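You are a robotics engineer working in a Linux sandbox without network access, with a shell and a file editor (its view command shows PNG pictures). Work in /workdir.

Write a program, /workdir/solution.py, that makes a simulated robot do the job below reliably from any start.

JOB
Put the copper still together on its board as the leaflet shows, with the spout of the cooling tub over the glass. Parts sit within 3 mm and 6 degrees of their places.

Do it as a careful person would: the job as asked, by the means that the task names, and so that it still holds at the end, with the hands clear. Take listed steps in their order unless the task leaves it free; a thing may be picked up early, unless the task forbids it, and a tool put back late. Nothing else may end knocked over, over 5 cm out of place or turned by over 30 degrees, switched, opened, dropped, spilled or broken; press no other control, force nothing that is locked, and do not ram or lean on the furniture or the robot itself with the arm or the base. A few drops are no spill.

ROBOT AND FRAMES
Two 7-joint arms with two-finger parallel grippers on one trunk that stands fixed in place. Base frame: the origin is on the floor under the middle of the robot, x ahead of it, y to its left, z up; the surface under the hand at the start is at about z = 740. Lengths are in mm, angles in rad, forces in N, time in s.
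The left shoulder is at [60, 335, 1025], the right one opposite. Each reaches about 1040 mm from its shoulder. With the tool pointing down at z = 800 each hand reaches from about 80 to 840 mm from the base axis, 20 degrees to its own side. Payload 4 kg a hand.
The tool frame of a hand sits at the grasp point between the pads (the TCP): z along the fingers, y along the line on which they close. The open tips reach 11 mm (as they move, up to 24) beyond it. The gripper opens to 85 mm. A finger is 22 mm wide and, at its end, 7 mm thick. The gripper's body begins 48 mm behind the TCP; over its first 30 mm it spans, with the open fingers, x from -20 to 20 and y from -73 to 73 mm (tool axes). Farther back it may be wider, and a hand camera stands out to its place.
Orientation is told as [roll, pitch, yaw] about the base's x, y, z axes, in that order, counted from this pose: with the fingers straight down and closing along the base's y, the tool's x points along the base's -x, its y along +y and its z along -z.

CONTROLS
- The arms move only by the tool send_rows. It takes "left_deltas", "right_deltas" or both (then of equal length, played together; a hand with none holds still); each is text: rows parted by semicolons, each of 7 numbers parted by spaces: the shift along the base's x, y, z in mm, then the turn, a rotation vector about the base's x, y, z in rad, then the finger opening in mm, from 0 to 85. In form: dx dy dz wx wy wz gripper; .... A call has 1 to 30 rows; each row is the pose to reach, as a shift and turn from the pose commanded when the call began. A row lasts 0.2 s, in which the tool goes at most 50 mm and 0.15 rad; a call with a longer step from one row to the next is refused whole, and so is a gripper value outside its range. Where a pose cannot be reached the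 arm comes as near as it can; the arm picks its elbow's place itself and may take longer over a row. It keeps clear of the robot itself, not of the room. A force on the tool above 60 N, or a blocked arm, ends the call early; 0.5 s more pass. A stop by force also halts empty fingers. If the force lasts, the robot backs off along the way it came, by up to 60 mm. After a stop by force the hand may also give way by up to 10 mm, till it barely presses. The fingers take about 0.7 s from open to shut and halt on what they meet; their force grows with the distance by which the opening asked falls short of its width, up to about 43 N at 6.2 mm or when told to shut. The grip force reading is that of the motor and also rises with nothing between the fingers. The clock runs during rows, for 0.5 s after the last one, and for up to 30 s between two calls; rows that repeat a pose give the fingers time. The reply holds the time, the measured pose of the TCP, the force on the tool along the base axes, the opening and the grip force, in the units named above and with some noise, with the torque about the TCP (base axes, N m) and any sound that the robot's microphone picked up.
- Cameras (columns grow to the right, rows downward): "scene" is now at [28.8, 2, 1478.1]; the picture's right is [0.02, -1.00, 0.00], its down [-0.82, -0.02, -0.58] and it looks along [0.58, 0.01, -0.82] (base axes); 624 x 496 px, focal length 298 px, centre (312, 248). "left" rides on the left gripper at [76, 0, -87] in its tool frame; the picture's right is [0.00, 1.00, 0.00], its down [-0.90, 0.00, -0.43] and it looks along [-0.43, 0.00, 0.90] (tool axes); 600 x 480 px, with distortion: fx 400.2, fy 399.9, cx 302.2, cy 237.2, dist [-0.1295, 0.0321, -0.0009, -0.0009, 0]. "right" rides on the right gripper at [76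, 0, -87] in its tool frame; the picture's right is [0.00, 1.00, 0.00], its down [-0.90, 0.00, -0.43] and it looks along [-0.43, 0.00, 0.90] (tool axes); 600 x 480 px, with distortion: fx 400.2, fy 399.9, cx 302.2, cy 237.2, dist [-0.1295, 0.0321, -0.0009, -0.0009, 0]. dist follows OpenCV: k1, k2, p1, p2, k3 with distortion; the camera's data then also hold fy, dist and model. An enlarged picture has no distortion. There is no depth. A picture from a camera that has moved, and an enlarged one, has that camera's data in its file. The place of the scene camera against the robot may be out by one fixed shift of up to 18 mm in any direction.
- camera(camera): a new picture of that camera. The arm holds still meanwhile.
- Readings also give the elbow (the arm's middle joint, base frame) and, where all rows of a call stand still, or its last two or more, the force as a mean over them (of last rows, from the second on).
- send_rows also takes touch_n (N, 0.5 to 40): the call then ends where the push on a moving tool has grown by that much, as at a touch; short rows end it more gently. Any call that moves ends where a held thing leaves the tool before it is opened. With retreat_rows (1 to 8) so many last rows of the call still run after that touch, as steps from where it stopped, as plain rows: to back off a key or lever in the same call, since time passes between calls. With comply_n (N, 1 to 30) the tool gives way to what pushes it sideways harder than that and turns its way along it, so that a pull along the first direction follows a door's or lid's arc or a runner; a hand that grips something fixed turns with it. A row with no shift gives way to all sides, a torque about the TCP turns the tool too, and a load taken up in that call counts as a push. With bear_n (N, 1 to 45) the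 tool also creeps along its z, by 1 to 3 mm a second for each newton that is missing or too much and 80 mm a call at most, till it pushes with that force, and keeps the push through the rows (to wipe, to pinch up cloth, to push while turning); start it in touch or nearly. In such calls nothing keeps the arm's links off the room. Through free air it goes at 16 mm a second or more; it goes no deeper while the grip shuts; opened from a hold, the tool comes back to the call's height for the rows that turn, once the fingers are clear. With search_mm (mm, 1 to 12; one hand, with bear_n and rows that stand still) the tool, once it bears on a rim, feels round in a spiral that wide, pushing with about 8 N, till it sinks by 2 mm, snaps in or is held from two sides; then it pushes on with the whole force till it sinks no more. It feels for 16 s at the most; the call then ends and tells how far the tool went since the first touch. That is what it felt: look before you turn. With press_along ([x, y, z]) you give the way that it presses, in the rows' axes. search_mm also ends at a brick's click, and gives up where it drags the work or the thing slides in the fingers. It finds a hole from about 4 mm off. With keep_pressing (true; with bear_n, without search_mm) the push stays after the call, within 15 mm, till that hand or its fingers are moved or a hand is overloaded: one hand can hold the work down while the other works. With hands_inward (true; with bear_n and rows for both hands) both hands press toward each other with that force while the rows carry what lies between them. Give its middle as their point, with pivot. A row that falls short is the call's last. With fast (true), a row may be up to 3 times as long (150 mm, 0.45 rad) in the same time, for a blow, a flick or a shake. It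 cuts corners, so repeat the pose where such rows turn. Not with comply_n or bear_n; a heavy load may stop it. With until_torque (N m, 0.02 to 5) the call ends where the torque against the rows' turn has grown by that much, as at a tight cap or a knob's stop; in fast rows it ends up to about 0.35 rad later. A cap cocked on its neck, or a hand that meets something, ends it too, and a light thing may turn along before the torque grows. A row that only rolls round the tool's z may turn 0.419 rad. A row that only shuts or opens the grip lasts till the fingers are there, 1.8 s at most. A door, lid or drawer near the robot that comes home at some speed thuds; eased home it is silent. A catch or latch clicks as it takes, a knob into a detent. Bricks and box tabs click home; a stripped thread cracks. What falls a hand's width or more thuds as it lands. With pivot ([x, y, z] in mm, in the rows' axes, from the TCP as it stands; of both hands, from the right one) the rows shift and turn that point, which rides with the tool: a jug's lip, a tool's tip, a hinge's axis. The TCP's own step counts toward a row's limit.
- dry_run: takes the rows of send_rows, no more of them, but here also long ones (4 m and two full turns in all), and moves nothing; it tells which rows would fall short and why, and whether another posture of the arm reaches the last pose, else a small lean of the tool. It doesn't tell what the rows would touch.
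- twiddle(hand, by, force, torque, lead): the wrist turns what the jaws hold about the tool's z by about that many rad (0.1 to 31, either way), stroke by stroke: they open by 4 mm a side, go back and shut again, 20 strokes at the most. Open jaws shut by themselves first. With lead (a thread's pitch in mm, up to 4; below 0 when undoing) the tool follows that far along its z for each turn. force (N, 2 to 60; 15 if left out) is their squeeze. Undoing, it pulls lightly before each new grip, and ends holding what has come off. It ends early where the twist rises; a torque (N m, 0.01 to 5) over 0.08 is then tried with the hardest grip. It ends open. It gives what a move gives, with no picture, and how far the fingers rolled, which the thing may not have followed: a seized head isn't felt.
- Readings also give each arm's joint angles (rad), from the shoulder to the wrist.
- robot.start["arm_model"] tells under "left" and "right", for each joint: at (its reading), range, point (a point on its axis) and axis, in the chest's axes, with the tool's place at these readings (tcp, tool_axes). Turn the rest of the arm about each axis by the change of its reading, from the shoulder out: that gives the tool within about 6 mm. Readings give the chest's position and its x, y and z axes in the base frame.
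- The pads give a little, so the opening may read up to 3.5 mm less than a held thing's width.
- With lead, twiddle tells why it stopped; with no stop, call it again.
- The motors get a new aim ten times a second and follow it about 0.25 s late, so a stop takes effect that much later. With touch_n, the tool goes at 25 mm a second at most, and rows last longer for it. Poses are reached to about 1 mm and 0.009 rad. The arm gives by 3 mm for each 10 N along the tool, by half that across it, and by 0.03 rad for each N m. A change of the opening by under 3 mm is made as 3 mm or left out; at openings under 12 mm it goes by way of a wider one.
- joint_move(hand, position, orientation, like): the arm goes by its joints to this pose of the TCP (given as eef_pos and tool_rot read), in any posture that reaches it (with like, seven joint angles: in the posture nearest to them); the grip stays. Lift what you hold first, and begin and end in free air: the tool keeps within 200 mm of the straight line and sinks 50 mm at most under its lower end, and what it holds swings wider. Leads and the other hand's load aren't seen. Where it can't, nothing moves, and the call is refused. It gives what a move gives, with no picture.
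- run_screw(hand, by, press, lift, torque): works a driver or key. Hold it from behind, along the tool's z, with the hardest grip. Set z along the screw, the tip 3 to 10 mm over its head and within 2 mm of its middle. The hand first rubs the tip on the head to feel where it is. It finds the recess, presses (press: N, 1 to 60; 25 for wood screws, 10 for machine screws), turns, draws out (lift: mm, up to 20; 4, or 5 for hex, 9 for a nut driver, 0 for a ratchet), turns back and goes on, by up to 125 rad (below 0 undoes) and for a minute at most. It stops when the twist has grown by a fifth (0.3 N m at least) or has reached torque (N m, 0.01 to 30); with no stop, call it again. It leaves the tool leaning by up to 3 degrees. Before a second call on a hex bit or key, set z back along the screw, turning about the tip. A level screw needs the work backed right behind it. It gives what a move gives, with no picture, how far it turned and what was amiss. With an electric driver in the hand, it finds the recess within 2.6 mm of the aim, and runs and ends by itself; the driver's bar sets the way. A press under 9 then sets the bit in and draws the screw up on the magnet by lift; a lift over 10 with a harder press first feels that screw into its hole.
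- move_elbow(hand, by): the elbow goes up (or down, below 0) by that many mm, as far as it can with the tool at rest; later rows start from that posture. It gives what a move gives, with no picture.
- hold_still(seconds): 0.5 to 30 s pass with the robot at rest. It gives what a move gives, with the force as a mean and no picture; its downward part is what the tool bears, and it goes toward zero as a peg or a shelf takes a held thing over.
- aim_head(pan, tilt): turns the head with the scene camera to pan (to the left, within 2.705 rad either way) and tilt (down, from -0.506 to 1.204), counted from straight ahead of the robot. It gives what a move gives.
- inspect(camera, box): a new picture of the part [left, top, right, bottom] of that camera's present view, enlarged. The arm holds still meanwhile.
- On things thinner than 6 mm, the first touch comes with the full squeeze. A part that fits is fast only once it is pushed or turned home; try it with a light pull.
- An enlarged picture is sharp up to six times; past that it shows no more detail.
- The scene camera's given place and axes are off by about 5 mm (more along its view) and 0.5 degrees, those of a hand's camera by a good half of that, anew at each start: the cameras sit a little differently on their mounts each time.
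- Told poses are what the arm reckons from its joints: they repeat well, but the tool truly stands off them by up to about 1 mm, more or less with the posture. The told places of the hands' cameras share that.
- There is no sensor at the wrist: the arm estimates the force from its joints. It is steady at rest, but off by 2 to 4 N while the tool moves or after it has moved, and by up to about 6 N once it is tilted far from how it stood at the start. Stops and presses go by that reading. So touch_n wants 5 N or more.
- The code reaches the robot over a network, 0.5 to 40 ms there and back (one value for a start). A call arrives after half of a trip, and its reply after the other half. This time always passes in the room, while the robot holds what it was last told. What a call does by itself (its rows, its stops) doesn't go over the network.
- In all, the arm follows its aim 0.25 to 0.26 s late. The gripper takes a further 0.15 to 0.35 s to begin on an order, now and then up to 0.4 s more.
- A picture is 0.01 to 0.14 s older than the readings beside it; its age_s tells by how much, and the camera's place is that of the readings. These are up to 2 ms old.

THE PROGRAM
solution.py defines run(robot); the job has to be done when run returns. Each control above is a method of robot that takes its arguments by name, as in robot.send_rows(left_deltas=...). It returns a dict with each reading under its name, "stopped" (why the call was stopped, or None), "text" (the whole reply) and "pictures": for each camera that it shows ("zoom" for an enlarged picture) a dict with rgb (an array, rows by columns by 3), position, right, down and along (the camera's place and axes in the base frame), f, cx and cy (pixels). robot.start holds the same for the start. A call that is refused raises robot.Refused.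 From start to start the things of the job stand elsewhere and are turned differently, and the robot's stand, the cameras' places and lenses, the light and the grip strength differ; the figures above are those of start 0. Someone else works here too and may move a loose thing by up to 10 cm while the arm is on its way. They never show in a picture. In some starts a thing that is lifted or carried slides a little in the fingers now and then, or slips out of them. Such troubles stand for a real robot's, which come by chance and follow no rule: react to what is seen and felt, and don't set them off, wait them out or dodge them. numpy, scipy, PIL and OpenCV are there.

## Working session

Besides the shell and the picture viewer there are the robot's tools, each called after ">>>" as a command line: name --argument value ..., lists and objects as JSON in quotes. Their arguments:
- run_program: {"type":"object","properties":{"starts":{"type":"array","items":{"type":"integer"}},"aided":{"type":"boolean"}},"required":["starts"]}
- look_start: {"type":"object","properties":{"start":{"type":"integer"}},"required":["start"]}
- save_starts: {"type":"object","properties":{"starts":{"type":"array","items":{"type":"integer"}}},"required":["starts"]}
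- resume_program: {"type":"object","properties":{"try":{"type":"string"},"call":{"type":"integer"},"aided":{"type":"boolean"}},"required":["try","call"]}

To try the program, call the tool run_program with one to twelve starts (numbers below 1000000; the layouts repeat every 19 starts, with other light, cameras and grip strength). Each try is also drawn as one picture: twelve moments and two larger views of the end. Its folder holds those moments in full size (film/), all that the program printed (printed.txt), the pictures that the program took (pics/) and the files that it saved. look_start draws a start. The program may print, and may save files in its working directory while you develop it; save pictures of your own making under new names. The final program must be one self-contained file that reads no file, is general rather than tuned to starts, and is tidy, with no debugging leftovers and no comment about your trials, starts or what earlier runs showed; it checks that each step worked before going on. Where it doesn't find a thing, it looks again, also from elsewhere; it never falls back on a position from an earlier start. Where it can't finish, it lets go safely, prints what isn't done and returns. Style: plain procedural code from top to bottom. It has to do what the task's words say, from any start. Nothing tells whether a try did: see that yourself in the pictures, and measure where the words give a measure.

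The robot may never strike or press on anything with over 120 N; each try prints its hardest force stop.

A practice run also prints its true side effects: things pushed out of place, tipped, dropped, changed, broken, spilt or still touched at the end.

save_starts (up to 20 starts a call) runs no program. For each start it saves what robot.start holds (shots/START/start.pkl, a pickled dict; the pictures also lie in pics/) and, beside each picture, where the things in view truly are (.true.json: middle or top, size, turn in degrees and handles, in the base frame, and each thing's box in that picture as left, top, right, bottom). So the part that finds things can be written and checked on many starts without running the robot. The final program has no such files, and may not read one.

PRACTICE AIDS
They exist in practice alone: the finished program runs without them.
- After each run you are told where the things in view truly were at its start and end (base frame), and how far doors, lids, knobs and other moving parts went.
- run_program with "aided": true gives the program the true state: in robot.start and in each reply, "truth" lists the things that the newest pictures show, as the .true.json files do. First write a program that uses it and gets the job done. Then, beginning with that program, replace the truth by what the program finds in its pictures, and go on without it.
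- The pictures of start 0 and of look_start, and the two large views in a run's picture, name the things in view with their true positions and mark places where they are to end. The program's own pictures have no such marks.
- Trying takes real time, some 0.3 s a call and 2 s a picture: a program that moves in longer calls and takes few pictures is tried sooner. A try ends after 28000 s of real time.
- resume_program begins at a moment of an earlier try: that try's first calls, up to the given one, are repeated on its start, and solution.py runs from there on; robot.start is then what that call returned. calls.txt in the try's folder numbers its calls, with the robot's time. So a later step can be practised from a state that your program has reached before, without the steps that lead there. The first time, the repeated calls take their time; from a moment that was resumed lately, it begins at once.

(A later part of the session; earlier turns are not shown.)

```bash
cd /workdir && cat src/d_looking.py
```

```text
# ---------------------------------------------------------------- looking

# The leaflet's order. For each part: its place on the board, its turns there in degrees (none for a round part),
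# how deep it goes in, and the part that then comes over it.
SEATS = {
    "burner": ((-95, 0, 18), (), 6, "boiler"),
    "tripod 1": ((-95, 0, 18), (90, 210, 330), 8, "boiler"),
    "tripod 2": ((55, 0, 18), (60, 180, 300), 8, "tub"),
    "boiler": ((-95, 0, 64.5), (), 7, "head"),
    "sieve": ((-95, 0, 134), (), 16.5, "head"),
    "head": ((-95, 0, 140.5), (), 10, "neck"),
    "glass": ((133, 0, 18), (), 5, "tub"),
    "tub": ((55, 0, 64.5), (0,), 7, "coil"),
    "coil": ((55, 0, 76.7), (0,), 69.4, "neck"),
    "neck": ((-20, 0, 168.4), (0,), 12.3, "thermometer"),
    "thermometer": ((-69, 0, 255.8), (0,), 13, None)}
# What to search for, large things first: the step in mm, the turns to try, and the score that counts as found.
SEARCHES = {
    "board": (6, range(0, 360, 5), 0.3), "leaflet": (10, range(-135, -44, 3), 0.2),
    "bottle 1": (6, [0], 0.18), "bottle 2": (6, [0], 0.18),
    "pipe rest": (4, range(0, 360, 6), 0.34), "thermometer rest": (3, range(0, 90, 15), 0.34),
    "tub": (3, [0], 0.35), "boiler": (3, [0], 0.35), "coil": (3, range(0, 360, 90), 0.35), "head": (3, [0], 0.35),
    "neck": (3, range(0, 360, 4), 0.35), "tripod 1": (3, range(0, 120, 10), 0.35),
    "tripod 2": (3, range(0, 120, 10), 0.35), "burner": (2.5, [0], 0.42), "sieve": (2.5, [0], 0.35),
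    "thermometer": (2.5, [0], 0.42), "glass": (2.5, [0], 0.32)}
TALL = ("leaflet", "bottle 1", "bottle 2")
# Parts that may stand in a rest, and how high above the table they are then.
RESTS = {"neck": ("pipe rest", 8.0), "thermometer": ("thermometer rest", 5.2)}
# The turns about its own axis to try for a part that has fallen over and is not round.
TUMBLES = {"tripod": (0, 30, 60, 90), "coil": (0, 90, 180, 270), "neck": (-20, 0, 20, 160, 180, 200)}
EVERY_TURN = range(0, 360, 15)
SEEN, WELL_SEEN = 0.33, 0.42
# How far each camera may sit off its told place, along and about its axes.
MOUNT_SLACKS = {"scene": [12] * 3 + [0.008] * 3, "left": [3, 3, 6] + [0.005] * 3, "right": [3, 3, 6] + [0.005] * 3}
BOARD_SLACK = (6, 6, 6, 0.015, 0.015, 0.015)

lenses = {}
built = []


def seats(name, degrees=None):
    """The poses in which the part belongs on the board."""
    return turned(things["board"] @ frame(SEATS[name][0]), degrees or SEATS[name][1] or EVERY_TURN)


def in_place(name, leeway=1.0):
    distance, angle = min((gap(seat, things[name]) for seat in seats(name)), key=lambda pair: pair[1])
    return distance < 2.7 * leeway and (angle if SEATS[name][1] else tilt(things[name])) < 0.08 * leeway


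def scene_view(robot):
    """The whole table from the head, put together from enlarged pictures."""
    park(robot)
    whole = robot.camera(camera="scene")["pictures"]["scene"]
    centre, size, f = np.array([whole["cx"], whole["cy"]]), np.array(whole["rgb"].shape[1::-1]), 900.0
    low = np.maximum(centre + whole["f"] * np.array([-1.15, -0.62]), 0)
    high = np.minimum(centre + whole["f"] * np.array([1.15, 0.46]), size)
    zoom = f / whole["f"]
    rgb = np.zeros((*((high - low) * zoom).astype(int)[::-1], 3), np.uint8)
    centre = (centre - low) * zoom
    counts = np.ceil((high - low) * zoom / size - 0.15).astype(int)
    xs, ys = (np.linspace(low[k], high[k], counts[k] + 1) for k in (0, 1))
    boxes = [np.clip((x0 - 2, y0 - 2, x1 + 3, y1 + 3), 0, np.tile(size, 2)).astype(int).tolist()
             for x0, x1 in zip(xs, xs[1:]) for y0, y1 in zip(ys, ys[1:])]
    for tile in [whole] + [robot.inspect(camera="scene", box=edges)["pictures"]["zoom"] for edges in boxes]:
        scale = f / tile["f"]
        shift = centre - 0.5 - scale * (np.array([tile["cx"], tile["cy"]]) - 0.5)
        cv2.warpAffine(np.ascontiguousarray(tile["rgb"]), np.c_[scale * np.eye(2), shift], rgb.shape[1::-1], rgb,
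                       cv2.INTER_CUBIC, cv2.BORDER_TRANSPARENT)
    return make_view(dict(whole, rgb=rgb, f=f, cx=centre[0], cy=centre[1]), "scene")


def hand_view(robot, hand, points=None):
    """A picture from the hand, enlarged to these points if any are given."""
    pause(robot)
    lens = lenses[hand]
    size = np.array(lens["rgb"].shape[1::-1])
    middle, half = size / 2, size / 2
    if points is not None:
        local = place(inv(tool(hand) @ lens["mount"] @ mounts[hand]), points)
        ray = np.clip(local[:, :2] / np.maximum(local[:, 2:], 10), -1, 1)
        square = np.sum(ray ** 2, 1, keepdims=True)
        at = lens["f"] * ray * (1 + lens["dist"][0] * square + lens["dist"][1] * square ** 2) + (lens["cx"], lens["cy"])
        low, high = np.clip([at.min(0), at.max(0)], 0, size)
        half = half * np.clip(np.max((high - low + 50) / size), 0.25, 1)
        middle = np.clip((low + high) / 2, half, size - half)
    reply = robot.inspect(camera=hand, box=np.r_[middle - half, middle + half].round().astype(int).tolist())
    width = round(readings[hand + "_gripper_width"])
    view = make_view(reply["pictures"]["zoom"], hand, [(fingers(max(width - 1, 0), width + 2), tool(hand))])
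    if hand not in greys:
        learn_grey([view])
    return view


def viewpoint(hand, target, distance, roll, maps):
    """The cost and the pose of the easiest look at the target, with the wrist's roll near the given one."""
    yaws, leans = np.meshgrid(np.radians(EVERY_TURN), np.linspace(-0.6, 0.6, 7))
    poses = hand_poses((0, 0, 0), np.stack([0 * yaws, leans, yaws], -1).reshape(-1, 3))
    poses[:, :3, 3] = target - place(poses @ lenses[hand]["mount"], distance * unit(np.array([0, -0.12, 1])))
    lift = np.maximum(rises(hand, poses, hand_points(85, 85), maps)[0] + 30, 0)
    poses[:, 2, 3] += lift
    cost = strain(hand, poses) + 6 * (leans.ravel() + 0.2) ** 2 + lift / 20 + 3 * (posture(hand, poses)[4] - roll) ** 2
    return cost.min() + norm(tool(hand)[:2, 3] - target[:2]) / 300, hand, poses[np.argmin(cost)]


def look_at(robot, target, distance, roll, points=None, hands=tuple(SIDES)):
    """A view of the target from the better placed hand, or None if neither gets there."""
    maps = height_maps([30])
    options = [viewpoint(hand, target, distance, roll, maps) for hand in hands]
    for cost, hand, pose in sorted(options, key=lambda option: option[0]):
        if np.isfinite(cost):
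            park(robot, but=hand)
            if cross_to(robot, hand, pose):
                return hand_view(robot, hand, points)
    return None


def track(name, view, reach, degrees=(0,)):
    """Corrects the place and the turn of a thing that is about where it should be; tells whether it was seen."""
    mesh, others = mesh_of(name), bodies(name)
    pose = home_in(mesh, turned(things[name], degrees), shifts_within(reach), [view], others, (2, 2, 0, 0, 0, 0.03))
    if score_in([view], mesh, pose, others) < SEEN:
        return False
    things[name] = pose
    return True


def track_rests(view):
    """Corrects the poses of the rests that this view shows; they are light and easily knocked."""
    for name, _ in RESTS.values():
        if name in things and colour_in(view, MESHES[name], things[name], bodies(name))[1] > 0.5:
            if not track(name, view, 8, (-3, 0, 3)):
                track(name, view, 40, range(-45, 45, 3))


def track_still(view, others):
    """Corrects the pose of the board with all that is built on it, and returns that correction."""
    board = things["board"]
    whole = join(MESHES["board"], *[moved(mesh_of(name), inv(board) @ things[name]) for name in built])
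    others = [*others, *bodies("board", *built)]
    for reach, degrees in ((5, [0]), (105, range(-20, 21, 2))):
        pose = home_in(whole, turned(board, degrees), shifts_within(reach), [view], others, (2, 2, 0, 0, 0, 0.01))
        if score_in([view], whole, pose, others) > 0.27:
            for name in ["board"] + built:
                things[name] = pose @ inv(board) @ things[name]
            return pose @ inv(board)
    raise Trouble("the board is not where it was")


def resting_spots(step, middle, radius, levels=(0, 18, 40, 65, 90, 115, 140, 170, 200, 230, 260)):
    """Spots on the table around a point, and in layers over it where there is something to lie on or in."""
    spots = table_spots(step)
    spots = spots[norm((spots - middle)[:, :2], axis=1) < radius]
    tops = height_maps([20], *TALL, *missing)[0].take(map_cells(spots))
    return np.vstack([spots[tops > TABLE + level - 10] + level * UP for level in levels])


def possible(name, poses):
    """Those of the poses in which the part is over the table and not sunk into it, the board or a rest."""
    ground = height_maps([2], *SEATS, *TALL)[0]
    spots = [place(pose, mesh_of(name)["spots"][:400]) for pose in poses]
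    return [pose for pose, at in zip(poses, spots)
            if np.mean(on_table(at, 12) & (at[:, 2] > ground.take(map_cells(at)) - 7)) > 0.7]


def search_upright(name, view, spots):
    """The pose of a thing that stands upright at one of these spots, or None."""
    step, degrees, least = SEARCHES[name]
    found = search(mesh_of(name), turned(np.eye(4), degrees), spots, step, view, bodies(name))
    if not found or found[0][0] < least:
        return None
    pose = found[0][1]
    rest, height = RESTS.get(name, (None, 0))
    if rest in things and gap(things[rest], pose)[0] < 25:
        pose[:3, 3] = things[rest][:3, 3] + height * UP
    return pose


def search_fallen(name, view, middle, radius):
    """The likeliest poses of a part that may lie in any way around this point."""
    mesh, step, spins = mesh_of(name), SEARCHES[name][0], TUMBLES.get(kind(name), [0])
    attitudes = []
    for lean in np.radians(range(0, 181, 15)):
        count = 40 if name == "neck" else int(24 * np.sin(lean)) + 1
        for own in np.radians(spins):
            pose = lying(mesh, frame(turn=(lean, 0, 0)) @ spin(own))
            attitudes += [spin(yaw) @ pose for yaw in np.linspace(0, TURN, count, endpoint=False)]
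    found = search(mesh, attitudes, resting_spots(step, middle, radius), step, view, bodies(name),
                   loose=True, strict=name == "thermometer")
    return possible(name, [pose for score, pose in found if score > 0.18])


def read_dial(name, views):
    """Turns the thermometer so that its needle and ticks lie where the views show them; tells whether they do."""
    body = [(mesh_of(name), things[name])]
    poses = [things[name] @ spin(angle) for angle in np.radians(range(0, 360, 2))]
    pose = home_in(DIAL, poses, shifts_within(1.8, 0.3), views, body, (1, 1, 0, 0, 0, 0.03), per_mm=4)
    if score_in(views, DIAL, pose, body, 4) < WELL_SEEN:
        return False
    things[name] = pose
    return True


def read_mark(name, views):
    """Turns a part about its own axis so that its mark lies where the views show it; tells whether that was clear."""
    if name == "thermometer":
        return read_dial(name, views)
    if kind(name) not in MARKS:
        return True
    mesh, mark = mesh_of(name), MARKS[kind(name)]
    period = 360 // len(SEATS[name][1])
    degrees = np.arange(0, period, 2)
    per_mm = 60 / norm(mark["points"][:, :2], axis=1).mean()
    others = [(other, pose) for other, pose in bodies(name) if gap(pose, things[name])[0] < 150 + other["radius"]]
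    poses = [things[name] @ spin(angle) for angle in np.radians(degrees)]
    scores = np.array([score_in(views, mark, pose, [(mesh, pose), *others], per_mm) for pose in poses])
    best = np.argmax(scores)
    rival = scores[np.abs((degrees - degrees[best] + period / 2) % period - period / 2) > 24].max()
    if scores[best] > 0.25:
        things[name] = fit(mesh, poses[best], views, (1, 1, 0, 0, 0, 0.02), others, (5, 3))
    return scores[best] > max(2 * rival, 0.3)


def stand_upright(name, views):
    """Takes a part to stand exactly upright on the table, the board, its rest or its seat, if it nearly does."""
    pose = things[name].copy()
    floors = TABLE + np.array([0, 18, RESTS.get(name, (None, 0))[1], SEATS[name][0][2]])
    floor = floors[np.argmin(np.abs(floors - pose[2, 3]))]
    if tilt(pose) > 0.05 or abs(floor - pose[2, 3]) > 3:
        return False
    middle = place(pose, mesh_of(name)["middle"])
    pose = spin(np.arctan2(pose[1, 0], pose[0, 0]))
    pose[:3, 3] = np.r_[(middle - place(pose, mesh_of(name)["middle"]))[:2], floor]
    things[name] = home_in(mesh_of(name), [pose], shifts_within(2), views, bodies(name), (2, 2, 0, 0, 0, 0.02))
    return True


def examine(robot, name, guesses=()):
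    """Measures a part from close by, from more sides unless one is enough; tells whether it is there."""
    mesh, first, views, score = mesh_of(name), things[name], [], 0.0
    turn_known = name == "coil" and name not in missing and in_place(name, 2)  # its mark is faint inside the tub
    for roll in (None, 0, 2.1, -2.1):
        middle = place(things[name], mesh["middle"])
        around = middle + shifts_within(mesh["radius"] + 5, mesh["radius"] + 5, np.vstack([np.eye(3)[:2], 0.5 * UP]))
        near = [hand for hand in SIDES if norm(place(inv(tool(hand)), middle) - (0, 0, 90)) < 65]
        if roll is None:
            view = hand_view(robot, near[0], corners(mesh, things[name])) if near else None
        else:
            view = look_at(robot, middle, 200 + mesh["radius"], roll, around)
        if view is None:
            continue
        views.append(view)
        if name in missing:
            track_rests(view)
        others, slack = bodies(name), (3, 3, 3, 0.05, 0.05, 0.05)
        guesses = [things[name], *guesses]
        if len(views) == 1:
            shifts, per_mm = shifts_within(4 if roll is None else 20), 1.2
        else:
            shifts, per_mm = shifts_within(18, 2, np.eye(3)), 0.75
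            if score < 0.55 and (name in missing or score < SEEN):
                guesses += search_fallen(name, view, middle, 50)[:4]
        poses = [home_in(mesh, [guess], shifts, views, others, slack, per_mm=per_mm) for guess in guesses]
        poses = possible(name, poses) + [home_in(mesh, [first], shifts_within(2), views, others, slack)]
        scores = [score_in(views, mesh, pose, others, strict=True) for pose in poses]
        score, guesses = max(scores), [poses[k] for k in np.argsort(scores)[-2:-5:-1]]
        if score < 0.2 and name not in missing:
            break
        things[name] = poses[np.argmax(scores)]
        if score > SEEN:
            upright = stand_upright(name, views)
            if (turn_known or read_mark(name, views)) and upright and score > WELL_SEEN:
                break
    if score < SEEN or not possible(name, [things[name]]):
        lose(name)
        return False
    missing.pop(name, None)
    return True


def wide_views(robot, last):
    """Views to search in: from three sides around a point, from the head, and then from all over the table."""
    for roll in (0, 2.1, -2.1):
        yield look_at(robot, np.r_[last[:2], TABLE + 30], 420, roll), last, 250
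    yield scene_view(robot), last, 2000
    for spot in sorted(table_spots(250), key=lambda spot: norm(spot - last)):
        yield look_at(robot, spot, 420, 0), spot, 250


def find(robot, name):
    """Looks for a lost part until it is found: in its seat, standing about, or fallen over."""
    mesh, last, ruled_out = mesh_of(name), missing[name], []
    for view, middle, radius in wide_views(robot, last):
        if view:
            track_rests(view)
        for way in ("standing", "seated", "fallen") if view else ():
            if way == "standing":
                pose = search_upright(name, view, resting_spots(SEARCHES[name][0], middle, radius, (0, 18)))
                guesses = [] if pose is None else [pose]
            elif way == "seated":
                pose = home_in(mesh, seats(name)[:1], shifts_within(3), [view], bodies(name), (2, 2, 0, 0, 0, 0.03))
                guesses = [pose] if score_in([view], mesh, pose, bodies(name), strict=True) > SEEN else []
            else:
                guesses = search_fallen(name, view, middle, radius)
            guesses = [pose for pose in guesses if all(norm(place(pose, mesh["middle"]) - at) > 15 for at in ruled_out)]
            if guesses:
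                things[name] = guesses[0]
                missing[name] = place(guesses[0], mesh["middle"])
                if examine(robot, name, guesses[1:4]):
                    return
                ruled_out.append(place(guesses[0], mesh["middle"]))
                missing[name] = last
    raise Lost("the %s is nowhere to be seen" % name)


def review(robot):
    """The parts that the head should see and does not see where they are thought to be."""
    scene, doubtful = scene_view(robot), []
    track_rests(scene)
    for name in SEATS:
        if name in things and colour_in(scene, mesh_of(name), things[name], bodies(name))[1] > 0.4:
            mesh, others = mesh_of(name), bodies(name)
            pose = home_in(mesh, [things[name]], shifts_within(5), [scene], others, (2, 2, 1, 0, 0, 0.02))
            if score_in([scene], mesh, pose, others) < SEEN:
                doubtful.append(name)
    return doubtful


def sight_board(view, reach):
    """The pose that the board seems to have through a camera whose mount is not yet known, or None."""
    board, others = MESHES["board"], bodies("board")
    shifts = np.vstack([shifts_within(reach, 1.8) + depth * eye(view)[:3, 2] for depth in range(-15, 16, 5)])
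    pose = home_in(board, turned(things["board"], (-3, -1.5, 0, 1.5, 3)), shifts, [view], others, BOARD_SLACK, None, 0.8)
    return pose if score_in([view], board, pose, others) > SEEN else None


def reconcile(sightings):
    """Sets the cameras' mounts and the board's pose so that they agree with each (view, board's pose in it)."""
    board, first, matches = MESHES["board"], things["board"], []
    for view, pose in sightings:
        pose = fit(board, pose, [view], BOARD_SLACK, bodies("board"), (5, 3, 3))
        points = outline(board, pose, view, count=80)[0]
        matches.append((view, points, pixels(view, place(inv(eye(view)) @ pose, points))))
    slacks = np.array([*MOUNT_SLACKS.values(), (30, 30, 0, 0, 0, 0.1)])

    def misses(amounts):
        *changes, shift = [frame(row[:3], row[3:]) for row in amounts.reshape(-1, 6) * slacks]
        mounts.update(zip(MOUNT_SLACKS, changes))
        things["board"] = first @ shift
        return np.concatenate([amounts] + [np.ravel(pixels(view, place(inv(eye(view)) @ first @ shift, points)) - at)
                                           for view, points, at in matches])

    misses(least_squares(misses, np.zeros(slacks.size), loss="soft_l1", f_scale=2).x)


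def calibrate(robot, scene):
    """Corrects all three cameras' mounts from pictures of the board taken with the hands turned several ways."""
    sightings, before = [(scene, things["board"])], eye(scene)
    for hand, side in SIDES.items():
        for roll, along in zip(side * np.array([-2.1, -0.7, 0.7, 2.1]), (90, -90, 90, -90)):
            view = look_at(robot, place(things["board"], (along, 0, 18)), 260, roll, hands=[hand])
            pose = view and sight_board(view, 25 if sightings[1:] else 45)
            if pose is not None:
                sightings.append((view, pose))
                things["board"] = frame((*pose[:2, 3], TABLE), (0, 0, np.arctan2(pose[1, 0], pose[0, 0])))
        if sightings[-1][0]["camera"] == hand:
            learn_grey([view for view, _ in sightings if view["camera"] == hand])
    if not sightings[1:]:
        raise Trouble("the hands do not see the board")
    for _ in range(3):
        reconcile(sightings)
        sightings = [(view, things["board"]) for view, _ in sightings]
    for name, pose in things.items():
        if name != "board":
            lens, middle = eye(scene)[:3, 3], place(pose, mesh_of(name)["middle"])
            ray = place(eye(scene) @ inv(before), middle) - lens
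            things[name] = frame(lens + ray * (middle[2] - lens[2]) / ray[2] - middle) @ pose
    for name in things:
        if name not in ("board", *TALL):
            track(name, scene, 5)


def survey(robot):
    """Finds the table and all things on it."""
    table.update(pose=frame((600, 0, TABLE)), half=np.array([600, 1200]))
    for hand in SIDES:
        rise(robot, hand, max(rest_pose(hand)[2, 3] - tool(hand)[2, 3], 0), 38)
    for pan, down in ((0.0, 0.98), (0.15, 0.9), (-0.15, 1.05)):
        readings.update(robot.aim_head(pan=pan, tilt=down))
        scene = scene_view(robot)
        if "scene" not in greys:
            learn_grey([scene])
            learn_table(scene)
        for name in [name for name in SEARCHES if name not in things]:
            pose = search_upright(name, scene, table_spots(SEARCHES[name][0]))
            if pose is not None:
                things[name] = pose
        if len(things) == len(SEARCHES):
            break
    if "board" not in things:
        raise Trouble("the board is nowhere to be seen")
    missing.update({name: things["board"][:3, 3] for name in SEATS if name not in things})
    calibrate(robot, scene)
```

```bash
cd /workdir && cat src/c_motion.py
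```

```text
# ---------------------------------------------------------------- the arms and the room they have

SIDES = {"left": 1, "right": -1}
DOWN = np.diag([-1.0, 1.0, -1.0])
UPPER_ARM, FOREARM, WRIST = 420.8, 314.3, 309.5
REST_JOINTS = [-0.9, 0.24, 0.3, 1.45, -0.1, 1.48, 0.95]
MAP_CORNER, MAP_SIZE, MAP_CELL = np.array([-200.0, -1200.0]), (800, 1200), 2.0

readings = {}
aims = {}  # the pose that each hand was last sent to
openings = {hand: 85.0 for hand in SIDES}
things = {}  # the pose of everything that stands or lies about
held = {}  # for a hand, the name of what it holds and the pose of that in the tool's frame
missing = {}  # for a lost thing, the point where it was last


class Trouble(Exception):
    """A step did not go as planned and has to be taken up anew."""


class Dropped(Trouble):
    """A part has fallen and may have knocked others."""


class Lost(Trouble):
    """A search of the whole table has not found a part."""


def kind(name):
    return name.rstrip(" 12")


def mesh_of(name):
    return MESHES[kind(name)]


def bodies(*without):
    return [(mesh_of(name), pose) for name, pose in things.items() if name not in without]


def lose(name):
    missing[name] = place(things.pop(name), mesh_of(name)["middle"])


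def tool_poses(positions, turns):
    """Poses of the tool, given by its turns away from pointing straight down."""
    axes = turns.as_matrix() @ DOWN
    poses = np.tile(np.eye(4), axes.shape[:-2] + (1, 1))
    poses[..., :3, :3], poses[..., :3, 3] = axes, positions
    return poses


def hand_poses(positions, angles):
    return tool_poses(positions, Rotation.from_euler("xyz", angles))


def backed(poses, by):
    return poses @ frame((0, 0, -by))


def tool(hand):
    return hand_poses(readings[hand + "_eef_pos"], readings[hand + "_tool_rot"])


def shoulder(hand):
    return np.add(readings["chest position"], (60, 335 * SIDES[hand], 0))


def posture(hand, poses):
    """With the elbow up: elbow, wrist, its span from the shoulder, its bend, its roll, and the forearm's twist."""
    camera, ahead = poses[..., :3, 0], poses[..., :3, 2]
    wrist = poses[..., :3, 3] - WRIST * ahead
    span = norm(wrist - shoulder(hand), axis=-1, keepdims=True)
    way = (wrist - shoulder(hand)) / span
    along = np.clip((UPPER_ARM ** 2 - FOREARM ** 2 + span ** 2) / (2 * span), 0, UPPER_ARM)
    elbow = shoulder(hand) + along * way + np.sqrt(UPPER_ARM ** 2 - along ** 2) * unit(UP - way * way[..., 2:])
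    back, side = unit(elbow - wrist), unit(np.cross(UP, way))
    bend = np.arccos(np.clip(-np.sum(back * ahead, -1), -1, 1))
    roll = np.arctan2(np.sum(np.cross(back, camera) * ahead, -1), -np.sum(back * camera, -1))
    twist = np.arctan2(np.sum(side * ahead, -1), np.sum(np.cross(back, side) * ahead, -1))
    return elbow, wrist, span[..., 0], bend, roll, twist


def strain(hand, poses):
    """A cost that grows toward the limits of the arm and is infinite at them."""
    span, bend, roll, twist = posture(hand, poses)[2:]
    shares = np.array([ramp(span, 670, 725), ramp(span, 330, 255), ramp(bend, 1.7, 2.0), ramp(bend, 0.6, 0.25),
                       ramp(np.abs(roll), 1.6, 2.8), ramp(np.abs(twist), 1.2, 2.3)])
    return np.where(shares.max(0) < 1, 3 * np.sum(shares ** 2, 0), np.inf)


def map_cells(points):
    cells = ((points[..., :2] - MAP_CORNER) / MAP_CELL).astype(np.int32)
    return np.clip(cells[..., 0], 0, MAP_SIZE[0] - 1) * MAP_SIZE[1] + np.clip(cells[..., 1], 0, MAP_SIZE[1] - 1)


def height_maps(margins, *without):
    """For each margin, the height of whatever stands that near to each spot.

    The room beside and behind the table counts as taken, and so does the place around a lost thing.
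    """
    spots = grid(MAP_CORNER, MAP_CORNER + MAP_CELL * np.array(MAP_SIZE), 10 * MAP_CELL)
    beside = ~on_table(spots, -90) & (spots[..., 0] > 150)
    heights = np.where(beside, np.where(spots[..., 0] > table["pose"][0, 3] + 250, 1500, TABLE + 200), TABLE)
    for name in set(missing) - set(without):
        heights[(norm((spots - missing[name])[..., :2], axis=-1) < 200) & ~beside] = TABLE + 115
    heights = np.kron(np.float32(heights), np.ones((10, 10), np.float32))
    for mesh, pose in bodies(*without):
        points = place(pose, np.vstack([mesh["spots"], mesh["points"]]))
        np.maximum.at(heights.reshape(-1), map_cells(points), np.float32(points[:, 2]))
    return [cv2.dilate(heights, cv2.getStructuringElement(cv2.MORPH_ELLIPSE, (2 * int(margin / MAP_CELL) + 1,) * 2))
            for margin in margins]


def hand_points(closed, opened):
    """Points on the hand, in the tool's frame."""
    grip = fingers(round(closed), round(opened))
    return np.vstack([grip["points"], grip["spots"][:700], HAND["points"], HAND["spots"][:400]])


def moving_points(hand):
    """Points on the hand as it is and on what it carries, in the tool's frame."""
    points = hand_points(openings[hand], openings[hand])
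    if hand not in held:
        return points
    mesh, pose = mesh_of(held[hand][0]), held[hand][1]
    return np.vstack([points, place(pose, mesh["spots"][:500]), place(pose, mesh["points"][::5])])


def rises(hand, poses, points, maps):
    """For each height map, by how much each pose would have to rise for the hand and the arm to be clear."""
    if len(poses) > 200:
        return np.hstack([rises(hand, some, points, maps) for some in np.array_split(poses, len(poses) // 100)])
    elbow, wrist = posture(hand, poses)[:2]
    share = np.linspace(0, 1, 14)[:, None]
    links = np.concatenate([wrist[:, None] + share * (elbow - wrist)[:, None],
                            elbow[:, None] + share * (shoulder(hand) - elbow[:, None])], 1)
    side = unit(np.cross(UP, wrist - shoulder(hand)))[:, None]
    belly = [links + side * y - UP * z for y, z in ((-70, 20), (-35, 55), (0, 60), (35, 55), (70, 20))]
    every = np.concatenate([points @ np.swapaxes(poses[:, :3, :3], 1, 2) + poses[:, None, :3, 3], *belly], 1)
    cells = map_cells(every)
    return np.array([(heights.take(cells) - every[..., 2]).max(1) for heights in maps])


def lean_and_yaw(pose):
    """The tool's attitude as a level rotation vector, and the turn about the vertical that comes before it."""
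    lean = unit(np.cross(pose[:3, 2], UP)) * tilt(pose, -UP)
    upright = frame(turn=-lean)[:3, :3] @ pose[:3, :3] @ DOWN
    return lean + np.arctan2(upright[1, 0], upright[0, 0]) * UP


def routes(hand, goal):
    """Ways from the hand's pose to the goal that clear all known things, the lowest first."""
    start, points, maps = aims[hand], moving_points(hand), height_maps((4, 12, 24))
    share = np.linspace(0, 1, 81)[:, None]
    line = start[:3, 3] + share * (goal[:3, 3] - start[:3, 3])
    roll_now = -SIDES[hand] * readings[hand + "_joint angles"][6]
    options = []
    for turns in (0, -1, 1):
        angles = (1 - share) * lean_and_yaw(start) + share * (lean_and_yaw(goal) + turns * TURN * UP)
        plain = tool_poses(line, Rotation.from_rotvec(angles * (1 - UP)) * Rotation.from_rotvec(angles * UP))
        for bulge in (0, -70, -140, -220, 70, 140):
            poses = plain.copy()
            out = (posture(hand, poses)[1] - shoulder(hand))[:, :2]
            far = norm(out, axis=1, keepdims=True)
            ends = far[0] + share * (far[-1] - far[0])
            wanted = np.clip(far + bulge * np.sin(np.pi * share), np.minimum(ends, 360), np.maximum(ends, 640))
            poses[:, :2, 3] += out / far * (wanted - far)
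            rolls = np.unwrap(posture(hand, poses)[4])
            if abs(rolls[-1] + TURN * np.round((roll_now - rolls[0]) / TURN)) > np.pi:
                continue
            rim = poses[:, :2] @ np.array([(90, 0, 0, 1), (-90, 0, 0, 1), (0, 0, -150, 1)]).T
            gone = np.r_[0, np.cumsum(norm(np.diff(rim, axis=0), axis=1).max(1))]
            free = np.minimum(gone, gone[-1] - gone)
            tight, middling, wide = rises(hand, poses, points, maps) + poses[:, 2, 3]
            need = np.where(free < 15, tight + 4, np.where(free < 50, middling + 15, wide + 30))
            need[[0, -1]] = np.maximum((start[2, 3], goal[2, 3]), tight[[0, -1]])
            need = np.minimum(np.maximum.accumulate(need), np.maximum.accumulate(need[::-1])[::-1])
            poses[:, 2, 3] = np.max(need - 1.5 * np.maximum(np.abs(gone - gone[:, None]) - 8, 0), 1)
            span, bend = posture(hand, poses)[2:4]
            if span.max() < 728 and span.min() > 250 and bend.max() < 2.02:
                options.append((poses[:, 2, 3].mean() + 0.15 * abs(bulge) + 200 * ramp(bend.min(), 0.4, 0.1), poses))
    return [poses for _, poses in sorted(options, key=lambda option: option[0])]


def rows_along(start, poses, step):
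    """Poses a row apart that lead from the start through the given ones."""
    poses = np.concatenate([start[None], poses])
    turns = Rotation.from_matrix(poses[:, :3, :3])
    effort = np.maximum(norm(np.diff(poses[:, :3, 3], axis=0), axis=1), (turns[1:] * turns[:-1].inv()).magnitude() * 280)
    effort = np.r_[0, np.cumsum(effort / step + 1e-6)]
    marks = np.linspace(0, effort[-1], int(np.ceil(effort[-1])) + 1)[1:]
    rows = np.tile(np.eye(4), (len(marks), 1, 1))
    rows[:, :3, :3] = Slerp(effort, turns)(marks).as_matrix()
    rows[:, :3, 3] = np.stack([np.interp(marks, effort, poses[:, k, 3]) for k in range(3)], 1)
    return rows


def rows_text(start, rows, opening):
    turns = Rotation.from_matrix(rows[:, :3, :3] @ start[:3, :3].T).as_rotvec()
    for before, turn in zip(turns, turns[1:]):
        if norm(turn - before) > np.pi:
            turn -= TURN * unit(turn)
    numbers = np.c_[rows[:, :3, 3] - start[:3, 3], turns, np.full(len(rows), opening)]
    return ";".join(" ".join("%.4f" % number for number in row) for row in numbers)


def take_in(reply):
    """Keeps the readings, and notices when a part has left the fingers."""
    readings.update(reply)
    for hand, (name, pose) in list(held.items()):
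        if "left the tool" in (reply["stopped"] or "") or readings[hand + "_gripper_width"] < openings[hand] / 2:
            del held[hand]
            aims[hand], openings[hand] = tool(hand), min(openings[hand] + 12, 85)
            missing[name] = place(tool(hand) @ pose, mesh_of(name)["middle"])
            raise Dropped("the %s slipped out of the fingers" % name)


def send(robot, hand, rows, **options):
    """Plays these rows; tells whether the last one was reached."""
    opening = 0.0 if hand in held else openings[hand]
    take_in(robot.send_rows(**{hand + "_deltas": rows_text(aims[hand], rows, opening)}, **options))
    reached = not readings["stopped"] and np.less(gap(tool(hand), rows[-1]), (5, 0.05)).all()
    aims[hand] = between(rows[-1], tool(hand), 0.15) if reached else tool(hand)
    return reached


def pause(robot):
    take_in(robot.hold_still(seconds=0.5))


def follow(robot, hand, poses, step, **options):
    """Moves through the poses; tells whether the last one was reached."""
    rows = rows_along(aims[hand], np.reshape(poses, (-1, 4, 4)), step)
    return all(send(robot, hand, some, **options) for some in np.array_split(rows, np.ceil(len(rows) / 21)))


def rise(robot, hand, by, step=10):
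    return follow(robot, hand, raised(aims[hand], by), step)


def set_fingers(robot, hand, opening):
    openings[hand] = opening
    send(robot, hand, aims[hand][None])
    pause(robot)


def cross_to(robot, hand, goal):
    """Takes the hand straight up, across over all things and down to the goal; tells whether there was a way."""
    if np.less(gap(aims[hand], goal), (0.5, 0.005)).all():
        return True
    for poses in routes(hand, goal)[:3]:
        rows = rows_along(aims[hand], np.concatenate([poses, goal[None]]), 38)
        rows = rows[np.unique(np.linspace(0, len(rows) - 1, 30).round().astype(int))]
        if "every row is in reach" in robot.dry_run(**{hand + "_deltas": rows_text(aims[hand], rows, 40)})["text"]:
            for leg in (poses[0], poses, goal):
                if leg is poses or gap(aims[hand], leg)[0] > 1:
                    if not follow(robot, hand, leg, 26 if hand in held else 38):
                        raise Trouble("the %s hand was stopped on its way" % hand)
            return True
    return False


def ease(robot, hand):
    """Moves a hand that may stand at the limits of its arm a short and free way back into their middle."""
    start = aims[hand]
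    upright = hand_poses(start[:3, 3], lean_and_yaw(start) * UP)
    ends = np.array([frame(shift) @ between(start, upright, share / max(tilt(start, -UP), 0.3))
                     for shift in shifts_within(50, 25, np.eye(3)) for share in (0, 0.15, 0.3)])
    points, maps = moving_points(hand), height_maps([2])
    allowed = max(rises(hand, start[None], points, maps).item() + 0.5, -3)
    costs = strain(hand, ends) + norm(ends[:, :3, 3] - start[:3, 3] - 30 * UP, axis=1) / 50
    for k in np.argsort(costs)[:np.isfinite(costs).sum()]:
        if rises(hand, rows_along(start, ends[k][None], 8), points, maps).max() < allowed:
            follow(robot, hand, ends[k], 5, touch_n=12)
            return


def unwind(robot, hand, height):
    """Brings an arm that is wound up into its easy posture, with the hand at this height."""
    if np.abs(np.subtract(readings[hand + "_joint angles"], REST_JOINTS)).max() > 1.4:
        rise(robot, hand, height - aims[hand][2, 3], 26)
        take_in(robot.joint_move(hand=hand, position=readings[hand + "_eef_pos"],
                                 orientation=readings[hand + "_tool_rot"], like=REST_JOINTS))
        aims[hand] = tool(hand)


def travel(robot, hand, goal):
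    """Takes the hand to the goal, if need be by way of an easy pose in front of its shoulder."""
    if cross_to(robot, hand, goal):
        return
    easy = hand_poses((420, 300 * SIDES[hand], TABLE + 200), (0, 0, np.pi))
    easy = raised(easy, max(rises(hand, easy[None], moving_points(hand), height_maps([30])).item() + 40, 0))
    for _ in range(3):
        if cross_to(robot, hand, easy):
            unwind(robot, hand, TABLE + 430)
            break
        ease(robot, hand)
    if not cross_to(robot, hand, goal):
        raise Trouble("the %s hand has no way there" % hand)


def rest_pose(hand):
    return hand_poses((230, 700 * SIDES[hand], TABLE + 355), (0, 0, 3.4 * SIDES[hand]))


def parked(hand):
    return gap(tool(hand), rest_pose(hand))[0] < 10


def park(robot, but=None):
    for hand in SIDES:
        if hand != but and not parked(hand):
            travel(robot, hand, rest_pose(hand))
            unwind(robot, hand, rest_pose(hand)[2, 3])
```

```bash
cd /workdir && cat src/a_geometry.py; cat dev/t33.py; cat dev/t30.py
```

```text
"""Puts the copper still together on its board, step by step as the leaflet shows.

Every part is known as a small mesh. The meshes are matched to the colours and edges in the pictures to find
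the parts on the table, in the fingers and on the still. Lengths are in mm, angles in rad.
"""
from functools import lru_cache

import cv2
import numpy as np
from numpy.linalg import inv, norm
from scipy.optimize import least_squares
from scipy.spatial import KDTree
from scipy.spatial.transform import Rotation, Slerp

TABLE = 740.0
UP = np.array([0.0, 0.0, 1.0])
TURN = 2 * np.pi
COPPER, BRASS, WOOD, IRON, WHITE, STEEL, GLASS, GREEN = range(8)


# ---------------------------------------------------------------- poses and meshes

def frame(position=(0, 0, 0), turn=(0, 0, 0)):
    pose = np.eye(4)
    pose[:3, :3] = Rotation.from_rotvec(turn).as_matrix()
    pose[:3, 3] = position
    return pose


def spin(angle):
    return frame(turn=(0, 0, angle))


def raised(pose, by):
    return frame(by * UP) @ pose


def place(pose, points):
    return np.asarray(points) @ np.swapaxes(pose[..., :3, :3], -1, -2) + pose[..., :3, 3]


def unit(vectors):
    return vectors / (norm(vectors, axis=-1, keepdims=True) + 1e-12)


def gap(a, b):
    """The distance and the angle between two poses."""
    return norm(a[:3, 3] - b[:3, 3]), Rotation.from_matrix(a[:3, :3].T @ b[:3, :3]).magnitude()


def tilt(poses, axis=UP):
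    return np.arccos(np.clip(poses[..., :3, 2] @ axis, -1, 1))


def turned(pose, degrees):
    """The pose turned about the vertical through its origin by each of these angles."""
    return np.array([frame(pose[:3, 3]) @ spin(a) @ frame(-pose[:3, 3]) @ pose for a in np.radians(degrees)])


def between(a, b, share):
    change = inv(a) @ b
    return a @ frame(share * change[:3, 3], share * Rotation.from_matrix(change[:3, :3]).as_rotvec())


def skin(rings, stuff):
    """The surface over a stack of closed rings: quads, and edges with the two quads beside each."""
    m, n = rings.shape[:2]
    at = np.arange(m * n).reshape(m, n)
    beside = np.roll(at, -1, 1)
    quads = np.stack([at[:-1], beside[:-1], beside[1:], at[1:]], -1).reshape(-1, 4)
    face = at[:-1]
    edges = np.vstack([np.stack([at, beside], -1).reshape(-1, 2), np.stack([at[:-1], at[1:]], -1).reshape(-1, 2)])
    sides = np.vstack([np.stack([np.vstack([face[:1], face]), np.vstack([face, face[-1:]])], -1).reshape(-1, 2),
                       np.stack([face, np.roll(face, 1, 1)], -1).reshape(-1, 2)])
    points = rings.reshape(-1, 3)
    corner = points[quads]
    normals = unit(np.cross(corner[:, 2] - corner[:, 0], corner[:, 3] - corner[:, 1]))
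    sharp = (np.sum(normals[sides[:, 0]] * normals[sides[:, 1]], 1) < 0.8) | (sides[:, 0] == sides[:, 1])
    return dict(points=points, quads=quads, normals=normals, edges=edges, sides=sides, sharp=sharp,
                stuff=np.full(len(quads), stuff))


def lathe(profile, stuff, at=(0, 0, 0)):
    r, z = np.array(profile, float).T
    a = np.linspace(0, TURN, 48 if r.max() > 13 else 24, endpoint=False)
    return skin(np.stack([np.outer(r, np.cos(a)), np.outer(r, np.sin(a)), np.outer(z, a * 0 + 1)], -1) + at, stuff)


def tube(path, radius, stuff, side=(0, 1, 0)):
    path = np.array(path, float)
    ahead = unit(np.gradient(path, axis=0))
    u = unit(np.cross(side, ahead))
    a = np.linspace(0, TURN, 16, endpoint=False)[:, None]
    return skin(path[:, None] + radius * (np.cos(a) * u[:, None] + np.sin(a) * np.cross(ahead, u)[:, None]), stuff)


def block(layers, stuff):
    """A body of rectangular sections, each given as (x0, x1, y0, y1, z), from the bottom up."""
    rings = np.array([[(x0, y0, z), (x1, y0, z), (x1, y1, z), (x0, y1, z)] for x0, x1, y0, y1, z in layers], float)
    lids = np.repeat(rings.mean(1, keepdims=True), 4, 1)
    return skin(np.concatenate([lids[:1], rings, lids[-1:]]), stuff)


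def box(x0, x1, y0, y1, z0, z1, stuff):
    return block([(x0, x1, y0, y1, z0), (x0, x1, y0, y1, z1)], stuff)


def bent(corners, radius):
    corners = np.array(corners, float)
    t = np.linspace(0, 1, 7)[:, None]
    bends = [b + radius * ((1 - t) ** 2 * unit(a - b) + t ** 2 * unit(c - b))
             for a, b, c in zip(corners, corners[1:], corners[2:])]
    return np.vstack([corners[:1], *bends, corners[-1:]])


def mouth(outer, inner, chamfer, top, floor):
    return [(outer, top), (inner + chamfer, top), (inner, top - chamfer), (inner, floor)]


def moved(mesh, pose):
    return dict(mesh, points=place(pose, mesh["points"]), normals=mesh["normals"] @ pose[:3, :3].T)


def join(*pieces):
    """One mesh of several, with spots strewn evenly over its surface."""
    mesh = {key: np.concatenate([piece[key] for piece in pieces]) for key in ("points", "normals", "sharp", "stuff")}
    for key, counted in (("quads", "points"), ("edges", "points"), ("sides", "quads")):
        starts = np.cumsum([0] + [len(piece[counted]) for piece in pieces])
        mesh[key] = np.concatenate([piece[key] + start for piece, start in zip(pieces, starts)])
    a, b, c, d = np.moveaxis(mesh["points"][mesh["quads"]], 1, 0)
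    area = np.cumsum(norm(np.cross(c - a, d - b), axis=1) / 2)
    chance = np.random.default_rng(0)
    k = chance.permutation(np.searchsorted(area, np.arange(0.5, area[-1], min(5.0, area[-1] / 1500))))
    u, v = chance.random((2, len(k), 1))
    mesh["spots"] = (1 - u) * ((1 - v) * a[k] + v * d[k]) + u * ((1 - v) * b[k] + v * c[k])
    mesh["spot_quads"] = k
    low, high = mesh["points"].min(0), mesh["points"].max(0)
    mesh["middle"] = (low + high) / 2
    mesh["radius"] = norm(mesh["points"] - mesh["middle"], axis=1).max()
    return mesh


def corners(mesh, pose):
    return place(pose, mesh["points"])


def lying(mesh, pose):
    """The mesh in this pose's attitude, with its middle over the origin and its lowest point at height 0."""
    return frame(-np.r_[place(pose, mesh["middle"])[:2], corners(mesh, pose)[:, 2].min()]) @ pose


def plug(x, z):
    return lathe([(0, 0), (4.6, 0), (6.1, 1.5), (6.1, 12.3), (9.25, 12.3), (9.25, 17), (0, 17)], BRASS, (x, 0, z))


def trio(x, first):
    return [(x + 52 * np.cos(a), 52 * np.sin(a), 0) for a in np.radians(first + np.array([0, 120, 240]))]


WINDING = np.array([(29.1 * np.cos(a), 29.1 * np.sin(a), 8.6 + 2.057 * a) for a in np.linspace(0, 4 * TURN, 81)]
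                   + [(21.8, 12.3, 62.5), (7.7, 8.9, 67.9), (0, 0, 76)])
# What tells how an otherwise round part is turned.
MARKS = {
    "tripod": join(*[lathe([(0, 0), (3.2, 0), (4.4, 1.2), (4.4, 50.2), (3.4, 51.2), (0, 51.2)], IRON, at)
                     for at in trio(0, 0)]),
    "tub": join(tube(bent([(44, 0, 19.4), (73, 0, 16.7), (73, 0, 6.3)], 6), 3.2, BRASS)),
    "coil": join(tube(WINDING[-6:], 4.5, COPPER, UP))}
DIAL = join(lathe([(1.45, 28), (0, 28.1)], IRON),
            *[moved(box(inner, outer, -0.33, 0.33, 28, 28.05, IRON), spin(np.radians(degrees)))
              for inner, outer, degrees in [(1.5, 8.8, 166)] + [(9.7, 12.4, tick) for tick in range(-30, 211, 24)]])
MESHES = {
    "board": join(
        box(-164.6, 164.6, -67.6, 67.6, 0, 18, WOOD),
        *[lathe([(9.9, 18)] + mouth(9.9, 5.1, 2.3, 26, 18), BRASS, at) for at in trio(-95, 90) + trio(55, 60)],
        lathe([(27.4, 18)] + mouth(27.4, 23.8, 1.6, 24, 18), BRASS, (-95, 0, 0)),
        lathe([(20.4, 18)] + mouth(20.4, 17, 1.6, 23, 18), BRASS, (133, 0, 0))),
    "burner": join(
        lathe([(0, 0), (21.5, 0), (23, 1.5), (23, 18.9), (19.5, 22.4), (7, 25.1), (7, 30), (0, 30)], BRASS),
        lathe([(3.5, 30), (3.5, 35), (2.5, 36), (0, 36)], WHITE)),
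    "tripod": join(lathe([(42.1, 41.6), (49.1, 41.6)] + mouth(49.1, 42.1, 1.8, 53.5, 41.6), IRON), MARKS["tripod"]),
    "boiler": join(
        lathe([(0, 0), (39.8, 0), (41.3, 1.5), (41.3, 7), (47.5, 7), (55.4, 20), (55.8, 38.5), (52.9, 44.4),
               (29, 66.7)] + mouth(29, 25.4, 1.6, 86, 69.5) + [(20.8, 69.5), (20.8, 65), (0, 10)], COPPER)),
    "sieve": join(
        lathe([(0, 0), (23.6, 0), (24.6, 1), (24.6, 3.6), (3, 3.6), (3, 23.7), (6.5, 23.7), (6.5, 36.6), (5.5, 37.6),
               (0, 37.6)], BRASS)),
    "head": join(
        lathe([(0, 0), (23.2, 0), (24.7, 1.5), (24.7, 10), (29.2, 10), (37.1, 21.7), (37.3, 33), (34.8, 38.7),
               (12, 57.3)] + mouth(12, 6.7, 2.1, 74, 58) + [(0, 58)], COPPER)),
    "glass": join(lathe([(0, 0), (16, 0), (20, 43.6), (18, 43.6), (14.5, 7), (0, 7)], GLASS)),
    "tub": join(
        lathe([(0, 0), (39.9, 0), (41.4, 1.5), (41.4, 7), (44.5, 7), (48, 80), (49.1, 81), (49.1, 81.6), (45, 81.6),
               (41.2, 12.2), (0, 12.2)], COPPER), MARKS["tub"]),
    "coil": join(
        lathe([(0, 0), (38.8, 0), (40.3, 1.5), (40.3, 3.8), (0, 3.8)], COPPER), tube(WINDING, 4.5, COPPER, UP),
        lathe([(5, 76), (12, 84)] + mouth(12, 6.75, 2.1, 103.8, 88) + [(0, 88)], COPPER)),
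    "neck": join(
        tube(bent([(-75, 0, 50.6), (-75, 0, 82.9), (75, 0, 58.1), (75, 0, 17)], 17), 5.75, COPPER),
        plug(-75, 33.6), plug(75, 0),
        lathe([(0, 77), (7.9, 77)] + mouth(7.9, 3.5, 2, 100.4, 86) + [(0, 86)], BRASS, (-49, 0, 0))),
    "thermometer": join(
        lathe([(0, 0), (1.5, 0), (3, 2), (3, 13), (8, 13), (15, 16), (15, 27), (14, 28)], STEEL),
        lathe([(14, 28), (0, 28)], WHITE)),
    "thermometer rest": join(
        box(-25, 25, -25, 25, 0, 4.8, WHITE), lathe([(15, 4.8)] + mouth(15, 3.7, 1, 18.2, 4.8), WHITE)),
    "pipe rest": join(
        box(-95, 95, -24, 24, 0, 6, WHITE),
        *[lathe([(14, 6)] + mouth(14, 6.6, 1.5, top, top - 12), WHITE, (x, 0, 0)) for x, top in ((-75, 54), (75, 20))]),
    "leaflet": join(block([(-210, 210, -96, -94, 0), (-210, 210, 55, 57, 265)], WHITE),
                    box(-210, 210, -93, 96, 0, 1.5, WHITE)),
    "bottle": join(
        lathe([(0, 0), (40, 0), (40, 160), (33, 190), (19, 225), (14, 255), (14, 300), (0, 300)], GREEN)),
}


def tip(width):
    """How far the fingertips reach beyond the TCP at this opening."""
    return np.sqrt(57.15 ** 2 - (width / 2 - 5.5) ** 2) - 32.6


@lru_cache(None)
def fingers(closed, opened):
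    """The room that the fingers take up between two openings, in the tool's frame."""
    a, b, end, far = closed / 2, opened / 2, tip(closed), tip(opened)
    layers = [(20, 8, 68, far - 105), (20, 8, max(b + 31, 64), far - 85), (20, a, b + 31, end - 47),
              (20, a, b + 20, end - 38), (11.5, a, b + 14, end - 37), (11.5, a, b + 7.5, end)]
    return join(block([(-x, x, near, out, z) for x, near, out, z in layers], IRON),
                block([(-x, x, -out, -near, z) for x, near, out, z in layers], IRON))


def fouls(points, width):
    """Whether any of these points, in the tool's frame, is in the way of a hand that closes to this width."""
    x, y, z = np.abs(points[..., 0]), np.abs(points[..., 1]) - width / 2, points[..., 2]
    in_finger = (z < tip(width) + 2.5) & (x < np.where(z > tip(width) - 35, 12.5, 22)) & (y > 1.5) & (y < 45)
    return (in_finger | (z < -42) & (x < 24) & (y < 60) | (z < -72)).any(-1)


HAND = join(lathe([(0, -350), (47, -350), (47, -125), (40, -120), (39, -78), (0, -78)], IRON),
            box(35, 98, -17, 17, -116, -78, IRON), box(-56, -30, -16, 16, -120, -78, IRON),
            box(35, 82, -51, 51, -176, -127, IRON), box(-21, 21, -43, 43, -80, -46, IRON))
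"""pickle the in-hand views of a run (no replay of the logic): t33.py RUN CALL"""
import sys; sys.path.insert(0,'/workdir/dev')
from t31 import *
import replay
def view_at(run,n,st):
    rec=replay.load(run); restore(st)
    S.readings.update({k:v for k,v in rec[n-1][2].items() if k!='pictures'})
    hand=rec[n][1]['camera']; w=round(S.readings[hand+'_gripper_width'])
    v=make_view(replay.fat(rec[n][2])['pictures']['zoom'],hand,[(fingers(max(w-1,0),w+2),tool(hand))])
    return v,hand,rec[n][2].get('truth')
if __name__=='__main__':
    sts=pickle.load(open('/workdir/dev/states_021_start62.pkl','rb')); st=[s for s in sts if s['n']==489][0]
    v,hand,tr=view_at('021_start62',494,st); name,hold=S.held[hand]; mesh=mesh_of(name); pose=tool(hand)@hold; others=bodies()
    t=[t for t in tr if 'glass' in t['name']][0]; print(t)
    pads=tool(hand)@frame((0,0,tip(S.openings[hand])-8)); shifts=shifts_within(10,1.2,tool(hand)[:3,::2].T); ims=[]
    for d in range(-48,49,12):
        g=[pads@frame(turn=(0,a,0))@inv(pads)@pose for a in np.radians([d-4,d,d+4])]
        P=home_in(mesh,g,shifts,[v],others,(1,0.7,3,0.02,0.03,0.03),tool(hand))
        c=rescaled(v,pose[:3,3],1.2)
        print(d,'%.2f'%score_in([v],mesh,P,others),'%.2f'%score_in([v],mesh,P,others,strict=True),'coarse %.2f'%max(edge_scores(mesh,x,c,shifts,others).max() for x in g),'tilt %.0f'%np.degrees(tilt(P)),place(P,mesh['middle'])-t['centre']); ims.append(cv2.resize(draw(v,[(mesh,P)]),(400,320))[...,::-1])
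    cv2.imwrite('/workdir/pics/a.png',np.vstack([np.hstack(ims[i:i+3]) for i in (0,3,6)]))
"""dump planner states of a run"""
import sys; sys.path.insert(0,'/workdir/dev')
import replay,pickle,copy,os,numpy as np
import still as S
import wrap
run=sys.argv[1]; out=[]
def snap(what,*a):
    rd={k:v for k,v in S.readings.items() if k not in('pictures','truth','text')}
    out.append(copy.deepcopy(dict(n=wrap.NP[0],what=what,args=a,things=S.things,built=S.built,missing=S.missing,held=S.held,aims=S.aims,openings=S.openings,readings=rd,table=S.table,mounts=S.mounts,greys=S.greys,lenses={h:{k:v for k,v in l.items() if k!='rgb'} for h,l in S.lenses.items()})))
    pickle.dump(out,open('/workdir/dev/states_%s.pkl'%run,'wb'))
f0=S.plan
def plan(n,*a,**k): snap('plan',n,*a); return f0(n,*a,**k)
S.plan=plan
f2=S.search_fallen
def search_fallen(n,v,m,r): snap('fallen',n,m,r); return f2(n,v,m,r)
S.search_fallen=search_fallen
f3=S.review
def review(robot): snap('review'); return f3(robot)
S.review=review
f1=S.travel
def travel(robot,hand,goal):
    try: return f1(robot,hand,goal)
    except S.Trouble as t:
        if 'no way' in str(t): snap('travel',hand,goal)
        raise
S.travel=travel
replay.replay(run,int(sys.argv[2]),'/tmp/rp_'+run)
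```

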